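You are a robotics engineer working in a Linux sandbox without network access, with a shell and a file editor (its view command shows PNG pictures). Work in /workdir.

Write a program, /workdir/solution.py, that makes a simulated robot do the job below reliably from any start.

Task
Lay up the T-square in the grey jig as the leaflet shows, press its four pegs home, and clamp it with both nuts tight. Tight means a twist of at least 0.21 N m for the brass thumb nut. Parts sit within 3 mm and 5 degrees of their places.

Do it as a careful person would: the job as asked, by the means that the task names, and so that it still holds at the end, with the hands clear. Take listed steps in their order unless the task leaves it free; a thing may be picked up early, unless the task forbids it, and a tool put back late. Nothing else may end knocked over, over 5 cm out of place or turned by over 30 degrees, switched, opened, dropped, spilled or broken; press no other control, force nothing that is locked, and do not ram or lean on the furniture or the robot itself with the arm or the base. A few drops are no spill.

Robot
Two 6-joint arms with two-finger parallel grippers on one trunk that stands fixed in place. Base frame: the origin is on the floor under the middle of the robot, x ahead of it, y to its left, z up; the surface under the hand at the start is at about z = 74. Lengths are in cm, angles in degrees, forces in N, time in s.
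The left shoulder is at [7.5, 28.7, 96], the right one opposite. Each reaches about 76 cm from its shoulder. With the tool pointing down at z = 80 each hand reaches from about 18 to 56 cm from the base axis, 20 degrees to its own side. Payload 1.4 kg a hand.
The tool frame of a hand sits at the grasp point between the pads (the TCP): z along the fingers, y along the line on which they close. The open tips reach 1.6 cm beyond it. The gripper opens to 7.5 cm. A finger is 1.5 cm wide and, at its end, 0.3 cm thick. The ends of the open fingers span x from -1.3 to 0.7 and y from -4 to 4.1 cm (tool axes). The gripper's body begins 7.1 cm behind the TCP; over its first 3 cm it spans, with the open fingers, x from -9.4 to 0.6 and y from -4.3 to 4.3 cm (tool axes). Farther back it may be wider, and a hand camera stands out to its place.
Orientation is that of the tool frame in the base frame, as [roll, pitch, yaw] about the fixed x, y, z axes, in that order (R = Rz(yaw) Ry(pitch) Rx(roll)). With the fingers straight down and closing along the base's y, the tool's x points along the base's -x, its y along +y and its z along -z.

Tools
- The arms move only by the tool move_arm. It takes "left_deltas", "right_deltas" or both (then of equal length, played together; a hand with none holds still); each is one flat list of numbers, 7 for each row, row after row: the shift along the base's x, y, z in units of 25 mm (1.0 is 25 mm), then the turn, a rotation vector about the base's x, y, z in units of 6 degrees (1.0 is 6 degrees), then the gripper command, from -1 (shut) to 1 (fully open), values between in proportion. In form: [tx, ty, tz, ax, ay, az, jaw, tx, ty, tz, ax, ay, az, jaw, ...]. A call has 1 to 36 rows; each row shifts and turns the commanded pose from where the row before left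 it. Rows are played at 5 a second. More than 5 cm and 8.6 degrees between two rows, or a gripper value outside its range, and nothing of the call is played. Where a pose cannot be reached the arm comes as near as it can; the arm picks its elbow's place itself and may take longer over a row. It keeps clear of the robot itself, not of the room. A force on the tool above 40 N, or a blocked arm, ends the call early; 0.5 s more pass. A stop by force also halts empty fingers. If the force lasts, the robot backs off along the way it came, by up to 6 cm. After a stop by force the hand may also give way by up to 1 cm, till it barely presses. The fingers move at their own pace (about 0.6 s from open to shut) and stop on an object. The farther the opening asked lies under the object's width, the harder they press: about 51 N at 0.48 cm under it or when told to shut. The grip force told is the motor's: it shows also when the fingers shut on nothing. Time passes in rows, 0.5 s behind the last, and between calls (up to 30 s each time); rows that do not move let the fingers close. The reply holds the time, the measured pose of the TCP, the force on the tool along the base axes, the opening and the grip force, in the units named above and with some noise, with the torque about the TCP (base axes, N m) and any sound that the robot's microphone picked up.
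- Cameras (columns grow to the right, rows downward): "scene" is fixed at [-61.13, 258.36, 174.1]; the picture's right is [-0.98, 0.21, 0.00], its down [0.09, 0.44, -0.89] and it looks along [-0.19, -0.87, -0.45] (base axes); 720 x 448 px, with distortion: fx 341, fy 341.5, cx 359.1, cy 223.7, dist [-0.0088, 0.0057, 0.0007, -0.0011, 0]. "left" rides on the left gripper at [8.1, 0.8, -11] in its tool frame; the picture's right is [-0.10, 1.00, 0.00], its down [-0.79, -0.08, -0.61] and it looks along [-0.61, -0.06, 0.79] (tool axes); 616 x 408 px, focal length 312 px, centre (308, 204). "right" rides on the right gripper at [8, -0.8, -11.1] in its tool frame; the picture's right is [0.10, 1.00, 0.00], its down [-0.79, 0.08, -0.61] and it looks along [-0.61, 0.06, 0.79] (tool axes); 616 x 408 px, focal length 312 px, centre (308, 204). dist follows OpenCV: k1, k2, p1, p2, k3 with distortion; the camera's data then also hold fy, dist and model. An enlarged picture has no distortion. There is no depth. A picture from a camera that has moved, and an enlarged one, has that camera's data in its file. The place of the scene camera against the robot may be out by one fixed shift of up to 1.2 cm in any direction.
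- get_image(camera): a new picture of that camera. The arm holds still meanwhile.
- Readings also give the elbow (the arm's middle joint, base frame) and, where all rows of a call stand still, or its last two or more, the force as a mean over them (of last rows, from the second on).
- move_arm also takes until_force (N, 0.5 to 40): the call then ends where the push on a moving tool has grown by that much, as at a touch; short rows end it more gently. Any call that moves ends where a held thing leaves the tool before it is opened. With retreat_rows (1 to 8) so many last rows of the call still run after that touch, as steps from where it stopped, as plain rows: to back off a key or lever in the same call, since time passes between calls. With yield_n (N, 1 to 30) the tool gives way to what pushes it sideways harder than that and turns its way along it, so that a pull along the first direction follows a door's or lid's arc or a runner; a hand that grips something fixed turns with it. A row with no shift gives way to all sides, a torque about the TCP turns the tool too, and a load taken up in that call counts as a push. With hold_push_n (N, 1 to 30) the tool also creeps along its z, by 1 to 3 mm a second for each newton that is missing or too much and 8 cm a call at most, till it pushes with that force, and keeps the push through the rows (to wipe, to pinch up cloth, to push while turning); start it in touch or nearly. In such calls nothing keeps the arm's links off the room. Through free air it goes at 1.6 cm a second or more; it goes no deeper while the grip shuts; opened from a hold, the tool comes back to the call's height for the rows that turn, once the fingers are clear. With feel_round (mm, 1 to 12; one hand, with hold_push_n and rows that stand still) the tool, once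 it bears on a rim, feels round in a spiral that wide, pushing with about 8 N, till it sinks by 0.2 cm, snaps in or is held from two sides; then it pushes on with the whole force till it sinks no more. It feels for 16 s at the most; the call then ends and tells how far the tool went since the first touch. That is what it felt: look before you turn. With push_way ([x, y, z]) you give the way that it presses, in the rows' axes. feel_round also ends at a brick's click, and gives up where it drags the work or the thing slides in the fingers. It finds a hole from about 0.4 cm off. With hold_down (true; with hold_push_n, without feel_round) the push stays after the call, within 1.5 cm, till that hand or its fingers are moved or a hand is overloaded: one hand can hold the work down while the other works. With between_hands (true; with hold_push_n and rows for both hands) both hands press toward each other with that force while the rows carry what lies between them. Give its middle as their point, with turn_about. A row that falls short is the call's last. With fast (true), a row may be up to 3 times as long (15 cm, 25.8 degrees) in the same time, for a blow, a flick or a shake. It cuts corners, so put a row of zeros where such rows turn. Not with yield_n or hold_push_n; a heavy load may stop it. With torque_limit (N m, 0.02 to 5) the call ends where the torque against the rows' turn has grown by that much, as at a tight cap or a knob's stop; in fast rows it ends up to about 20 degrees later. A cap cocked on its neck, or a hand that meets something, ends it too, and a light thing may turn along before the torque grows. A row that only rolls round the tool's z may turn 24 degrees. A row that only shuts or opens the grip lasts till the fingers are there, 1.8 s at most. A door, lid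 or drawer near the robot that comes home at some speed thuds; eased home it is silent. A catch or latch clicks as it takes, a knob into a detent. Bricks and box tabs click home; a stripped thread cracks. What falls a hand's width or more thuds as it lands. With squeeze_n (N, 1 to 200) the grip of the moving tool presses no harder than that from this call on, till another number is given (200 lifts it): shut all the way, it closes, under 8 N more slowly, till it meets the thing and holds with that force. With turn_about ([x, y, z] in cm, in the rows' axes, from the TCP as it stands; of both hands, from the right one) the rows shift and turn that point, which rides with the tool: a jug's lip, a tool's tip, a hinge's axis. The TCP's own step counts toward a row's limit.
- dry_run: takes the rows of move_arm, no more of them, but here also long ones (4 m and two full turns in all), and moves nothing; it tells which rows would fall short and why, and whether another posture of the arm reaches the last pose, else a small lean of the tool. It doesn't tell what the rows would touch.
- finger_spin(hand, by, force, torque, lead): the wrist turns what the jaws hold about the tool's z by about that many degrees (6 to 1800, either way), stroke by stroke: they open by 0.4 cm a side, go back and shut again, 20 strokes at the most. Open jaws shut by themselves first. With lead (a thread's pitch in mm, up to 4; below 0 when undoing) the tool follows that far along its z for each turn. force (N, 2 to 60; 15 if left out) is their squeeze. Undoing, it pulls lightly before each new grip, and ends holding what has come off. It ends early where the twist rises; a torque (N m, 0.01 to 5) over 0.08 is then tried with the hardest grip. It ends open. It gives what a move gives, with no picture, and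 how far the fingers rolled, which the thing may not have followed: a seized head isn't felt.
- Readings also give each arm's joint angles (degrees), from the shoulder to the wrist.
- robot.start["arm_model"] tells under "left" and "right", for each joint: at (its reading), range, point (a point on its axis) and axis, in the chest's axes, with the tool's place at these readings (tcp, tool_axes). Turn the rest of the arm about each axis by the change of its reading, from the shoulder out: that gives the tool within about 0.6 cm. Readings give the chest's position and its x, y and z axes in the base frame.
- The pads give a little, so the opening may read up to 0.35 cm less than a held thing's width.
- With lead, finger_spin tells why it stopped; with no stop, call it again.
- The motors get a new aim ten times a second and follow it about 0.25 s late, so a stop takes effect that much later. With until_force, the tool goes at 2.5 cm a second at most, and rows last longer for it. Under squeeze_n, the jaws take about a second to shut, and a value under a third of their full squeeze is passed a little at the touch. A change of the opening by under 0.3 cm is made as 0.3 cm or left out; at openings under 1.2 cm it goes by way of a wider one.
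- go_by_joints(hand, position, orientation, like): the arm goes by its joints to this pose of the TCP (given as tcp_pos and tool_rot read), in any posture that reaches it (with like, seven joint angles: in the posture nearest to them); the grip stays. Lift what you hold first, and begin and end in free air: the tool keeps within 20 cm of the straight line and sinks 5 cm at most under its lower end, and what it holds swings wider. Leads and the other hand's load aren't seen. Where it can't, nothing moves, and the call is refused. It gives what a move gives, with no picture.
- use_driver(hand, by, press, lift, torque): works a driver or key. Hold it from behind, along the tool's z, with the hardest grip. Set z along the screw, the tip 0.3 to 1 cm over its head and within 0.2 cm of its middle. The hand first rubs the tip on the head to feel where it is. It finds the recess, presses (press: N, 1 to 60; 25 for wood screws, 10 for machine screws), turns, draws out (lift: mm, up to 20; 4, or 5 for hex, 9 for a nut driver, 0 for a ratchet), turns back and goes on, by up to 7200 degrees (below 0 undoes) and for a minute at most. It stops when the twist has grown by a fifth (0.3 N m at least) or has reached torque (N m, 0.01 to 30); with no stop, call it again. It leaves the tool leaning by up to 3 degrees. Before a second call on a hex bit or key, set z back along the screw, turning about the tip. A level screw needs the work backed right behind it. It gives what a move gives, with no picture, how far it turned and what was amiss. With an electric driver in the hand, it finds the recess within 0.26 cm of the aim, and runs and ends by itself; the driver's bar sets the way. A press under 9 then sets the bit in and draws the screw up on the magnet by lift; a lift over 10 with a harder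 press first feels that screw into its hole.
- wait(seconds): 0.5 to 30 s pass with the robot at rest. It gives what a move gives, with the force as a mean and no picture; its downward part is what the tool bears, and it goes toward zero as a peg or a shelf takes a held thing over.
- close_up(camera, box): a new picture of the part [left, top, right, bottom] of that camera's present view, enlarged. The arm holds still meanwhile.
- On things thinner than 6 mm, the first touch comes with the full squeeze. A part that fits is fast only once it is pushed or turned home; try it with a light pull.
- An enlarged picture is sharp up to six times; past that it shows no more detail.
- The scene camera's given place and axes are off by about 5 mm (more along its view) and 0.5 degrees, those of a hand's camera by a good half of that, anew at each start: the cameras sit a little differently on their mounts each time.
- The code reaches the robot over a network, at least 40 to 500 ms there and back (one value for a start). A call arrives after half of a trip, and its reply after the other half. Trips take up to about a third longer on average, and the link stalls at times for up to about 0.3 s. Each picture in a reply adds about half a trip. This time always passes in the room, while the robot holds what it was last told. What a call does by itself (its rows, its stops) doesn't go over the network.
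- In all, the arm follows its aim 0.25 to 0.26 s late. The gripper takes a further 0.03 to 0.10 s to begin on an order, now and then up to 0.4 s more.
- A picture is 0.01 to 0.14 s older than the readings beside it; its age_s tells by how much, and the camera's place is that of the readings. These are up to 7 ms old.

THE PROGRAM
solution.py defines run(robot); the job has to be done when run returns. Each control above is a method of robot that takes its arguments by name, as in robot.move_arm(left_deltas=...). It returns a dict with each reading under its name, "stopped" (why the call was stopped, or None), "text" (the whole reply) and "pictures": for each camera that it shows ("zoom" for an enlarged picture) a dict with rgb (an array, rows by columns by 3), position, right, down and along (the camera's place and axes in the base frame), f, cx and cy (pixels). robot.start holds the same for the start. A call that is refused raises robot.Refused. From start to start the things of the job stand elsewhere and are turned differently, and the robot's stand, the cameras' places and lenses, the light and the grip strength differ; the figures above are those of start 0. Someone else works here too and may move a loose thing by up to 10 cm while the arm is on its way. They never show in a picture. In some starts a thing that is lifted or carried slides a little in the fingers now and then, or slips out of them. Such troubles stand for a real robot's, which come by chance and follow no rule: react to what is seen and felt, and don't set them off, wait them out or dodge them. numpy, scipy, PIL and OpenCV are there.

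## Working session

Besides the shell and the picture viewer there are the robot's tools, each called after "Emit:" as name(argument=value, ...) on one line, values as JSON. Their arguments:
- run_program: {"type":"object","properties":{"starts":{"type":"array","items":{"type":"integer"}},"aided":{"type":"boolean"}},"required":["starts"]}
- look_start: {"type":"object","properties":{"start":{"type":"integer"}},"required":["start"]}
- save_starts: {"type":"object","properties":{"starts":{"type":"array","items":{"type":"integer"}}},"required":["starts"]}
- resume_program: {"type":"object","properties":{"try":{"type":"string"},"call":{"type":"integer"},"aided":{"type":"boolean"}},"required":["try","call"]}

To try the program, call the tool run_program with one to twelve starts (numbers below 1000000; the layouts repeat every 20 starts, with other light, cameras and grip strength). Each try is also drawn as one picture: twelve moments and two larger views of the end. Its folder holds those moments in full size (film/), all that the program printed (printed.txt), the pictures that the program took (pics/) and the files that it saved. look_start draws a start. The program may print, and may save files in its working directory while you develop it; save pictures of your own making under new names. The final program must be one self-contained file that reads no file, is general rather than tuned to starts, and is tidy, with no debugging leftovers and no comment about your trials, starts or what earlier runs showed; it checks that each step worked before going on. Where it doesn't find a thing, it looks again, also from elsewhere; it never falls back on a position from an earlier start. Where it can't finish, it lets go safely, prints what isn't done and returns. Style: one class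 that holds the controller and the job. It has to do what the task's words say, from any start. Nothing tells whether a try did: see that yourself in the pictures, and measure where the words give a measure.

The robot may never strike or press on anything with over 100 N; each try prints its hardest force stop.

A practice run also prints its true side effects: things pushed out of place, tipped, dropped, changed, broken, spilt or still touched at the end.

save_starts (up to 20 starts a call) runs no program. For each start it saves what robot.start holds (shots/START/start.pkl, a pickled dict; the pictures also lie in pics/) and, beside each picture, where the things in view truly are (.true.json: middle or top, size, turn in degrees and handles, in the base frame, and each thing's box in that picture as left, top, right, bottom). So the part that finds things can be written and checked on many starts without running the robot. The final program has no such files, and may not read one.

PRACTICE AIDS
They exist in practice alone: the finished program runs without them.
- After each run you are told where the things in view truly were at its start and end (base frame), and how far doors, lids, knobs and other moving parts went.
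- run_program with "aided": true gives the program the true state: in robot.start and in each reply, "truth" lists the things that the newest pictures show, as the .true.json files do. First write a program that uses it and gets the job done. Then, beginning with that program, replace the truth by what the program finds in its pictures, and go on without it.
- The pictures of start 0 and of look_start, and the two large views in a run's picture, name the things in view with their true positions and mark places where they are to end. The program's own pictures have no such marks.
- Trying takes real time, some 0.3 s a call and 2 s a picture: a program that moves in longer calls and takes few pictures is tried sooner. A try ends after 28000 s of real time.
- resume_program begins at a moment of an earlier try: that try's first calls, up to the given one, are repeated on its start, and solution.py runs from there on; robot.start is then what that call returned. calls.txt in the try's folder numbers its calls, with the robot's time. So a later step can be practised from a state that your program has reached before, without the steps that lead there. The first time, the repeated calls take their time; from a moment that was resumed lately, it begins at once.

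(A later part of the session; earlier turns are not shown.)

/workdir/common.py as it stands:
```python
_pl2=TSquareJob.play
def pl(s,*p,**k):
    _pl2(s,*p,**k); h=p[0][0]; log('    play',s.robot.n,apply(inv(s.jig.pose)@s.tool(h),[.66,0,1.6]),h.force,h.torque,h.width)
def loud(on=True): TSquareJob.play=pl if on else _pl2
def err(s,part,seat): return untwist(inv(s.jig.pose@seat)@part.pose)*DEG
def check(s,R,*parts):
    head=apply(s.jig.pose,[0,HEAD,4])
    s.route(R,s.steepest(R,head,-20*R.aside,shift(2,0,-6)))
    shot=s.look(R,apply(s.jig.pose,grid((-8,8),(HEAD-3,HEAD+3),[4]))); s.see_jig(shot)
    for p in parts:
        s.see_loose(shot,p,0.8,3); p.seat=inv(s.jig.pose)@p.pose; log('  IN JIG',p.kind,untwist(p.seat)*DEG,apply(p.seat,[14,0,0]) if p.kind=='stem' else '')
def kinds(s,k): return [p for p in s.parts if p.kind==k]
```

Emit:
run_program(starts=[100,101,102,103,104,105,106,107], aided=true)

```text
start 100: the program ran to its end; ended at 213 s after 162 calls; force stops 0; side effects: ts jig was pushed out of place; picture: runs/056_start100/film.png
truly, at the start (base frame, cm): dark head cheek middle [54.5, 24.0, 76.3], turned -90.0 degrees; long stem middle [70.9, -6.5, 76.0], turned -90.0 degrees; red head cheek middle [54.5, 32.0, 76.1], turned -90.0 degrees; clamping bar middle [57.5, 16.2, 76.4], turned -90.0 degrees; filler block middle [67.5, -29.0, 76.0], turned -90.0 degrees; filler block middle [67.5, -37.0, 76.0], turned -90.0 degrees; brass thumb nut middle [49.5, -29.0, 75.6], turned -90.0 degrees; brass thumb nut middle [49.5, -37.0, 75.6], turned -90.0 degrees; birch peg middle [58.0, -27.5, 76.3], turned -90.0 degrees; birch peg middle [58.0, -32.0, 76.3], turned -90.0 degrees; birch peg middle [58.0, -36.5, 76.3], turned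 -90.0 degrees; birch peg middle [58.0, -41.0, 76.3], turned -90.0 degrees; squaring jig middle [54.3, -6.5, 78.4], turned -90.0 degrees; square board middle [58.5, -5.0, 74.9], turned -90.0 degrees
truly, at the end (base frame, cm): dark head cheek middle [54.5, 24.0, 76.3], turned -90.0 degrees; long stem middle [70.9, -6.5, 76.0], turned -90.0 degrees; red head cheek middle [54.5, 32.0, 76.1], turned -90.0 degrees; clamping bar middle [57.5, 16.2, 76.4], turned -90.0 degrees; filler block middle [67.5, -29.0, 76.0], turned -90.0 degrees; filler block middle [67.5, -37.0, 76.0], turned -90.0 degrees; brass thumb nut middle [49.5, -29.0, 75.6], turned -90.0 degrees; brass thumb nut middle [49.5, -37.0, 75.6], turned -90.0 degrees; birch peg middle [58.6, -16.4, 76.3], turned -78.0 degrees; birch peg middle [59.3, -29.7, 75.3], turned -36.0 degrees; birch peg middle [52.8, -32.5, 75.3], turned -138.0 degrees; birch peg middle [57.2, -41.0, 76.8], turned -90.0 degrees; squaring jig middle [45.7, -6.7, 78.4], turned -100.0 degrees; square board middle [58.5, -5.0, 74.9], turned -90.0 degrees

start 101: the program ran to its end; ended at 220 s after 165 calls; force stops 0; side effects: ts jig was pushed out of place; picture: runs/056_start101/film.png
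truly, at the start (base frame, cm): dark head cheek middle [54.5, 24.0, 76.3], turned -90.0 degrees; long stem middle [70.9, -6.5, 76.0], turned -90.0 degrees; red head cheek middle [54.5, 32.0, 76.1], turned -90.0 degrees; clamping bar middle [57.5, 16.2, 76.4], turned -90.0 degrees; filler block middle [67.5, -37.0, 76.0], turned -90.0 degrees; brass thumb nut middle [49.5, -29.0, 75.6], turned -90.0 degrees; brass thumb nut middle [49.5, -37.0, 75.6], turned -90.0 degrees; birch peg middle [58.0, -27.5, 76.3], turned -90.0 degrees; birch peg middle [58.0, -32.0, 76.3], turned -90.0 degrees; birch peg middle [58.0, -36.5, 76.3], turned -90.0 degrees; birch peg middle [58.0, -41.0, 76.3], turned -90.0 degrees; squaring jig middle [54.3, -6.5, 78.4], turned -90.0 degrees; square board middle [58.5, -5.0, 74.9], turned -90.0 degrees
truly, at the end (base frame, cm): dark head cheek middle [54.5, 24.0, 76.3], turned -90.0 degrees; long stem middle [70.9, -6.5, 76.0], turned -90.0 degrees; red head cheek middle [54.5, 32.0, 76.1], turned -90.0 degrees; clamping bar middle [57.5, 16.2, 76.4], turned -90.0 degrees; filler block middle [67.5, -29.0, 76.0], turned -90.0 degrees; filler block middle [67.5, -37.0, 76.0], turned -90.0 degrees; brass thumb nut middle [49.5, -29.0, 75.6], turned -90.0 degrees; brass thumb nut middle [49.5, -37.0, 75.6], turned -90.0 degrees; birch peg middle [58.1, -11.3, 76.3], turned -84.0 degrees; birch peg middle [59.4, -19.6, 75.3], turned -121.0 degrees; birch peg middle [61.1, -34.0, 75.3], turned 167.0 degrees; squaring jig middle [45.8, -6.6, 78.4], turned -99.0 degrees; square board middle [58.5, -5.0, 74.9], turned -90.0 degrees

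start 102: the program ran to its end; ended at 216 s after 158 calls; force stops 0; side effects: ts jig was pushed out of place; picture: runs/056_start102/film.png
truly, at the start (base frame, cm): dark head cheek middle [54.5, 24.0, 76.3], turned -90.0 degrees; long stem middle [70.9, -6.5, 76.0], turned -90.0 degrees; red head cheek middle [54.5, 32.0, 76.1], turned -90.0 degrees; clamping bar middle [57.5, 16.2, 76.4], turned -90.0 degrees; filler block middle [67.5, -29.0, 76.0], turned -90.0 degrees; filler block middle [67.5, -37.0, 76.0], turned -90.0 degrees; brass thumb nut middle [49.5, -29.0, 75.6], turned -90.0 degrees; brass thumb nut middle [49.5, -37.0, 75.6], turned -90.0 degrees; birch peg middle [58.0, -27.5, 76.3], turned -90.0 degrees; birch peg middle [58.0, -32.0, 76.3], turned -90.0 degrees; birch peg middle [58.0, -36.5, 76.3], turned -90.0 degrees; birch peg middle [58.0, -41.0, 76.3], turned -90.0 degrees; squaring jig middle [54.3, -6.5, 78.4], turned -90.0 degrees; square board middle [58.5, -5.0, 74.9], turned -90.0 degrees
truly, at the end (base frame, cm): dark head cheek middle [54.5, 24.0, 76.3], turned -90.0 degrees; long stem middle [70.9, -6.5, 76.0], turned -90.0 degrees; red head cheek middle [54.5, 32.0, 76.1], turned -90.0 degrees; clamping bar middle [57.5, 16.2, 76.4], turned -90.0 degrees; filler block middle [67.5, -29.0, 76.0], turned -90.0 degrees; filler block middle [67.5, -37.0, 76.0], turned -90.0 degrees; brass thumb nut middle [49.5, -29.0, 75.6], turned -90.0 degrees; brass thumb nut middle [49.5, -37.0, 75.6], turned -90.0 degrees; birch peg middle [59.1, -12.9, 75.3], turned -23.0 degrees; birch peg middle [58.2, -21.7, 76.3], turned -83.0 degrees; birch peg middle [59.8, -40.6, 75.3], turned -148.0 degrees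; birch peg middle [56.0, -30.2, 75.3], turned -110.0 degrees; squaring jig middle [45.8, -6.9, 78.4], turned -99.0 degrees; square board middle [58.5, -5.0, 74.9], turned -90.0 degrees

start 103: the program ran to its end; ended at 246 s after 156 calls; force stops 0; side effects: ts jig was pushed out of place; picture: runs/056_start103/film.png
truly, at the start (base frame, cm): dark head cheek middle [54.5, 24.0, 76.3], turned -90.0 degrees; long stem middle [70.9, -6.5, 76.0], turned -90.0 degrees; red head cheek middle [54.5, 32.0, 76.1], turned -90.0 degrees; clamping bar middle [57.5, 16.2, 76.4], turned -90.0 degrees; filler block middle [67.5, -29.0, 76.0], turned -90.0 degrees; filler block middle [67.5, -37.0, 76.0], turned -90.0 degrees; brass thumb nut middle [49.5, -29.0, 75.6], turned -90.0 degrees; brass thumb nut middle [49.5, -37.0, 75.6], turned -90.0 degrees; birch peg middle [58.0, -27.5, 76.3], turned -90.0 degrees; birch peg middle [58.0, -32.0, 76.3], turned -90.0 degrees; birch peg middle [58.0, -36.5, 76.3], turned -90.0 degrees; birch peg middle [58.0, -41.0, 76.3], turned -90.0 degrees; squaring jig middle [54.3, -6.5, 78.4], turned -90.0 degrees; square board middle [58.5, -5.0, 74.9], turned -90.0 degrees
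truly, at the end (base frame, cm): dark head cheek middle [54.5, 24.0, 76.3], turned -90.0 degrees; long stem middle [70.9, -6.5, 76.0], turned -90.0 degrees; red head cheek middle [54.5, 32.0, 76.1], turned -90.0 degrees; clamping bar middle [57.5, 16.2, 76.4], turned -90.0 degrees; filler block middle [67.5, -29.0, 76.0], turned -90.0 degrees; filler block middle [67.5, -37.0, 76.0], turned -90.0 degrees; brass thumb nut middle [49.5, -29.0, 75.6], turned -90.0 degrees; brass thumb nut middle [49.5, -37.0, 75.6], turned -90.0 degrees; birch peg middle [58.6, -24.1, 76.3], turned -86.0 degrees; birch peg middle [62.5, -32.0, 75.3], turned -90.0 degrees; birch peg middle [58.1, -33.8, 75.9], turned -156.0 degrees; birch peg middle [58.2, -24.9, 76.3], turned -70.0 degrees; squaring jig middle [45.7, -6.7, 78.4], turned -99.0 degrees; square board middle [58.5, -5.0, 74.9], turned -90.0 degrees

start 104: the program ran to its end; ended at 237 s after 165 calls; force stops 0; side effects: ts jig was pushed out of place; picture: runs/056_start104/film.png
truly, at the start (base frame, cm): dark head cheek middle [54.5, 24.0, 76.3], turned -90.0 degrees; long stem middle [70.9, -6.5, 76.0], turned -90.0 degrees; red head cheek middle [54.5, 32.0, 76.1], turned -90.0 degrees; clamping bar middle [57.5, 16.2, 76.4], turned -90.0 degrees; filler block middle [67.5, -37.0, 76.0], turned -90.0 degrees; brass thumb nut middle [49.5, -29.0, 75.6], turned -90.0 degrees; brass thumb nut middle [49.5, -37.0, 75.6], turned -90.0 degrees; birch peg middle [58.0, -36.5, 76.3], turned -90.0 degrees; birch peg middle [58.0, -41.0, 76.3], turned -90.0 degrees; squaring jig middle [54.3, -6.5, 78.4], turned -90.0 degrees; square board middle [58.5, -5.0, 74.9], turned -90.0 degrees
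truly, at the end (base frame, cm): dark head cheek middle [54.5, 24.0, 76.3], turned -90.0 degrees; long stem middle [70.9, -6.5, 76.0], turned -90.0 degrees; red head cheek middle [54.5, 32.0, 76.1], turned -90.0 degrees; clamping bar middle [57.5, 16.2, 76.4], turned -90.0 degrees; filler block middle [67.5, -29.0, 76.0], turned -90.0 degrees; filler block middle [67.5, -37.0, 76.0], turned -90.0 degrees; brass thumb nut middle [49.5, -29.0, 75.6], turned -90.0 degrees; brass thumb nut middle [49.5, -37.0, 75.6], turned -90.0 degrees; birch peg middle [61.0, -19.5, 75.3], turned -52.0 degrees; birch peg middle [56.3, -29.8, 75.3], turned -54.0 degrees; birch peg middle [60.0, -29.4, 75.3], turned 80.0 degrees; birch peg middle [57.9, -21.1, 75.3], turned 29.0 degrees; squaring jig middle [45.8, -6.6, 78.4], turned -99.0 degrees; square board middle [58.5, -5.0, 74.9], turned -90.0 degrees

start 105: the program ran to its end; ended at 255 s after 158 calls; force stops 0; side effects: ts jig was pushed out of place; picture: runs/056_start105/film.png
truly, at the start (base frame, cm): dark head cheek middle [54.5, 24.0, 76.3], turned -90.0 degrees; long stem middle [70.9, -6.5, 76.0], turned -90.0 degrees; red head cheek middle [54.5, 32.0, 76.1], turned -90.0 degrees; clamping bar middle [57.5, 16.2, 76.4], turned -90.0 degrees; filler block middle [67.5, -29.0, 76.0], turned -90.0 degrees; filler block middle [67.5, -37.0, 76.0], turned -90.0 degrees; brass thumb nut middle [49.5, -29.0, 75.6], turned -90.0 degrees; brass thumb nut middle [49.5, -37.0, 75.6], turned -90.0 degrees; birch peg middle [58.0, -27.5, 76.3], turned -90.0 degrees; birch peg middle [58.0, -32.0, 76.3], turned -90.0 degrees; birch peg middle [58.0, -36.5, 76.3], turned -90.0 degrees; birch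 peg middle [58.0, -41.0, 76.3], turned -90.0 degrees; squaring jig middle [54.3, -6.5, 78.4], turned -90.0 degrees; square board middle [58.5, -5.0, 74.9], turned -90.0 degrees
truly, at the end (base frame, cm): dark head cheek middle [54.5, 24.0, 76.3], turned -90.0 degrees; long stem middle [70.9, -6.5, 76.0], turned -90.0 degrees; red head cheek middle [54.5, 32.0, 76.1], turned -90.0 degrees; clamping bar middle [57.5, 16.2, 76.4], turned -90.0 degrees; filler block middle [67.5, -29.0, 76.0], turned -90.0 degrees; filler block middle [67.5, -37.0, 76.0], turned -90.0 degrees; brass thumb nut middle [49.5, -29.0, 75.6], turned -90.0 degrees; brass thumb nut middle [49.5, -37.0, 75.6], turned -90.0 degrees; birch peg middle [59.3, -26.1, 75.3], turned -157.0 degrees; birch peg middle [62.2, -33.5, 75.3], turned -121.0 degrees; birch peg middle [58.6, -23.7, 76.3], turned -75.0 degrees; birch peg middle [58.1, -35.1, 75.3], turned 92.0 degrees; squaring jig middle [46.1, -6.7, 78.4], turned -99.0 degrees; square board middle [58.5, -5.0, 74.9], turned -90.0 degrees

start 106: the program ran to its end; ended at 218 s after 163 calls; force stops 0; side effects: ts jig was pushed out of place; picture: runs/056_start106/film.png
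truly, at the start (base frame, cm): dark head cheek middle [54.5, 24.0, 76.3], turned -90.0 degrees; long stem middle [70.9, -6.5, 76.0], turned -90.0 degrees; red head cheek middle [54.5, 32.0, 76.1], turned -90.0 degrees; clamping bar middle [57.5, 16.2, 76.4], turned -90.0 degrees; filler block middle [67.5, -29.0, 76.0], turned -90.0 degrees; filler block middle [67.5, -37.0, 76.0], turned -90.0 degrees; brass thumb nut middle [49.5, -29.0, 75.6], turned -90.0 degrees; brass thumb nut middle [49.5, -37.0, 75.6], turned -90.0 degrees; birch peg middle [58.0, -27.5, 76.3], turned -90.0 degrees; birch peg middle [58.0, -32.0, 76.3], turned -90.0 degrees; birch peg middle [58.0, -36.5, 76.3], turned -90.0 degrees; birch peg middle [58.0, -41.0, 76.3], turned -90.0 degrees; squaring jig middle [54.3, -6.5, 78.4], turned -90.0 degrees; square board middle [58.5, -5.0, 74.9], turned -90.0 degrees
truly, at the end (base frame, cm): dark head cheek middle [54.5, 24.0, 76.3], turned -90.0 degrees; long stem middle [70.9, -6.5, 76.0], turned -90.0 degrees; red head cheek middle [54.5, 32.0, 76.1], turned -90.0 degrees; clamping bar middle [57.5, 16.2, 76.4], turned -90.0 degrees; filler block middle [67.5, -29.0, 76.0], turned -90.0 degrees; filler block middle [67.5, -37.0, 76.0], turned -90.0 degrees; brass thumb nut middle [49.5, -29.0, 75.6], turned -90.0 degrees; brass thumb nut middle [49.5, -37.0, 75.6], turned -90.0 degrees; birch peg middle [58.6, -27.3, 76.8], turned -98.0 degrees; birch peg middle [57.8, -17.1, 75.3], turned -162.0 degrees; birch peg middle [57.8, -21.2, 76.3], turned -73.0 degrees; birch peg middle [52.9, -26.9, 75.3], turned -116.0 degrees; squaring jig middle [45.9, -6.9, 78.4], turned -99.0 degrees; square board middle [58.5, -5.0, 74.9], turned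 -90.0 degrees

start 107: the program ran to its end; ended at 202 s after 156 calls; force stops 0; side effects: ts jig was pushed out of place; picture: runs/056_start107/film.png
truly, at the start (base frame, cm): dark head cheek middle [54.5, 24.0, 76.3], turned -90.0 degrees; long stem middle [70.9, -6.5, 76.0], turned -90.0 degrees; red head cheek middle [54.5, 32.0, 76.1], turned -90.0 degrees; clamping bar middle [57.5, 16.2, 76.4], turned -90.0 degrees; filler block middle [67.5, -29.0, 76.0], turned -90.0 degrees; filler block middle [67.5, -37.0, 76.0], turned -90.0 degrees; brass thumb nut middle [49.5, -29.0, 75.6], turned -90.0 degrees; brass thumb nut middle [49.5, -37.0, 75.6], turned -90.0 degrees; birch peg middle [58.0, -27.5, 76.3], turned -90.0 degrees; birch peg middle [58.0, -32.0, 76.3], turned -90.0 degrees; birch peg middle [58.0, -36.5, 76.3], turned -90.0 degrees; birch peg middle [58.0, -41.0, 76.3], turned -90.0 degrees; squaring jig middle [54.3, -6.5, 78.4], turned -90.0 degrees; square board middle [58.5, -5.0, 74.9], turned -90.0 degrees
truly, at the end (base frame, cm): dark head cheek middle [54.5, 24.0, 76.3], turned -90.0 degrees; long stem middle [70.9, -6.5, 76.0], turned -90.0 degrees; red head cheek middle [54.5, 32.0, 76.1], turned -90.0 degrees; clamping bar middle [57.5, 16.2, 76.4], turned -90.0 degrees; filler block middle [67.5, -29.0, 76.0], turned -90.0 degrees; filler block middle [67.5, -37.0, 76.0], turned -90.0 degrees; brass thumb nut middle [49.5, -29.0, 75.6], turned -90.0 degrees; brass thumb nut middle [49.5, -37.0, 75.6], turned -90.0 degrees; birch peg middle [58.7, -22.4, 75.3], turned -17.0 degrees; birch peg middle [57.1, -18.0, 75.3], turned -17.0 degrees; birch peg middle [58.7, -30.4, 76.3], turned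 -84.0 degrees; birch peg middle [59.7, -40.5, 75.9], turned -66.0 degrees; squaring jig middle [45.8, -6.8, 78.4], turned -99.0 degrees; square board middle [58.5, -5.0, 74.9], turned -90.0 degrees
```

```bash
cd /workdir && ls && wc -l src/*.py && cat mk.sh && cat ed.py
```

```text
__pycache__
cal.pkl
common.py
dev.py
devhook.py
e1.py
e2.py
e3.py
e4.py
e5.py
ed.py
exp.py
exp_full.py
exp_nut.py
fing.pkl
jigfit.pkl
kin.py
last.py
lg.sh
lib0.py
lib1.py
meas.py
meas2.py
meas3.py
mk.sh
o1.txt
o2.txt
off.py
pics
plot.py
re_.py
runs
sets.pkl
shots
show.py
solution.py
src
src_052
src_ctx5
src_ctx6a
src_ctx7a
src_ctx8a
start0
t1.py
t10.py
t11.py
t12.py
t13.py
t14.py
t15.py
t16.py
t2.py
t20.py
t21.py
t22.py
t23.py
t24.py
t25.py
t26.py
t27.py
t28.py
t29.py
t3.py
t30.py
t31.py
t32.py
t33.py
t34.py
t4.py
t5.py
t6.py
t7.py
t8.py
t9.py
v
vis.py
vs.py
   96 src/a_geom.py
  179 src/b_shapes.py
  288 src/c_vision.py
   91 src/d_arm.py
  201 src/e_ctrl.py
   70 src/f_survey.py
  375 src/g_move.py
  393 src/h_job.py
 1693 total
# usage: sh mk.sh [checkpoint.pkl]
cat src/[a-h]_*.py > solution.py
if [ -n "$1" ]; then python - "$1" >> solution.py <<'P'
import sys,base64,pickle
b=open(sys.argv[1],'rb').read(); print("\nSTATE=%r"%base64.b64encode(b)); print('call',pickle.loads(b)[0],file=sys.stderr)
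P
else echo "STATE=None" >> solution.py; fi
cat devhook.py common.py exp.py >> solution.py
python -m py_compile solution.py
def sub(fn,old,new,count=1):
    fn='/workdir/'+fn; s=open(fn).read(); assert old in s,(fn,old); open(fn,'w').write(s.replace(old,new,count))
def cut(fn,a,b,new):
    fn='/workdir/'+fn; s=open(fn).read(); i=s.index(a); j=s.index(b,i) if b else len(s); open(fn,'w').write(s[:i]+new+s[j:])
A,B,C,D,E,F,G,H=('src/'+n+'.py' for n in 'a_geom b_shapes c_vision d_arm e_ctrl f_survey g_move h_job'.split())
```

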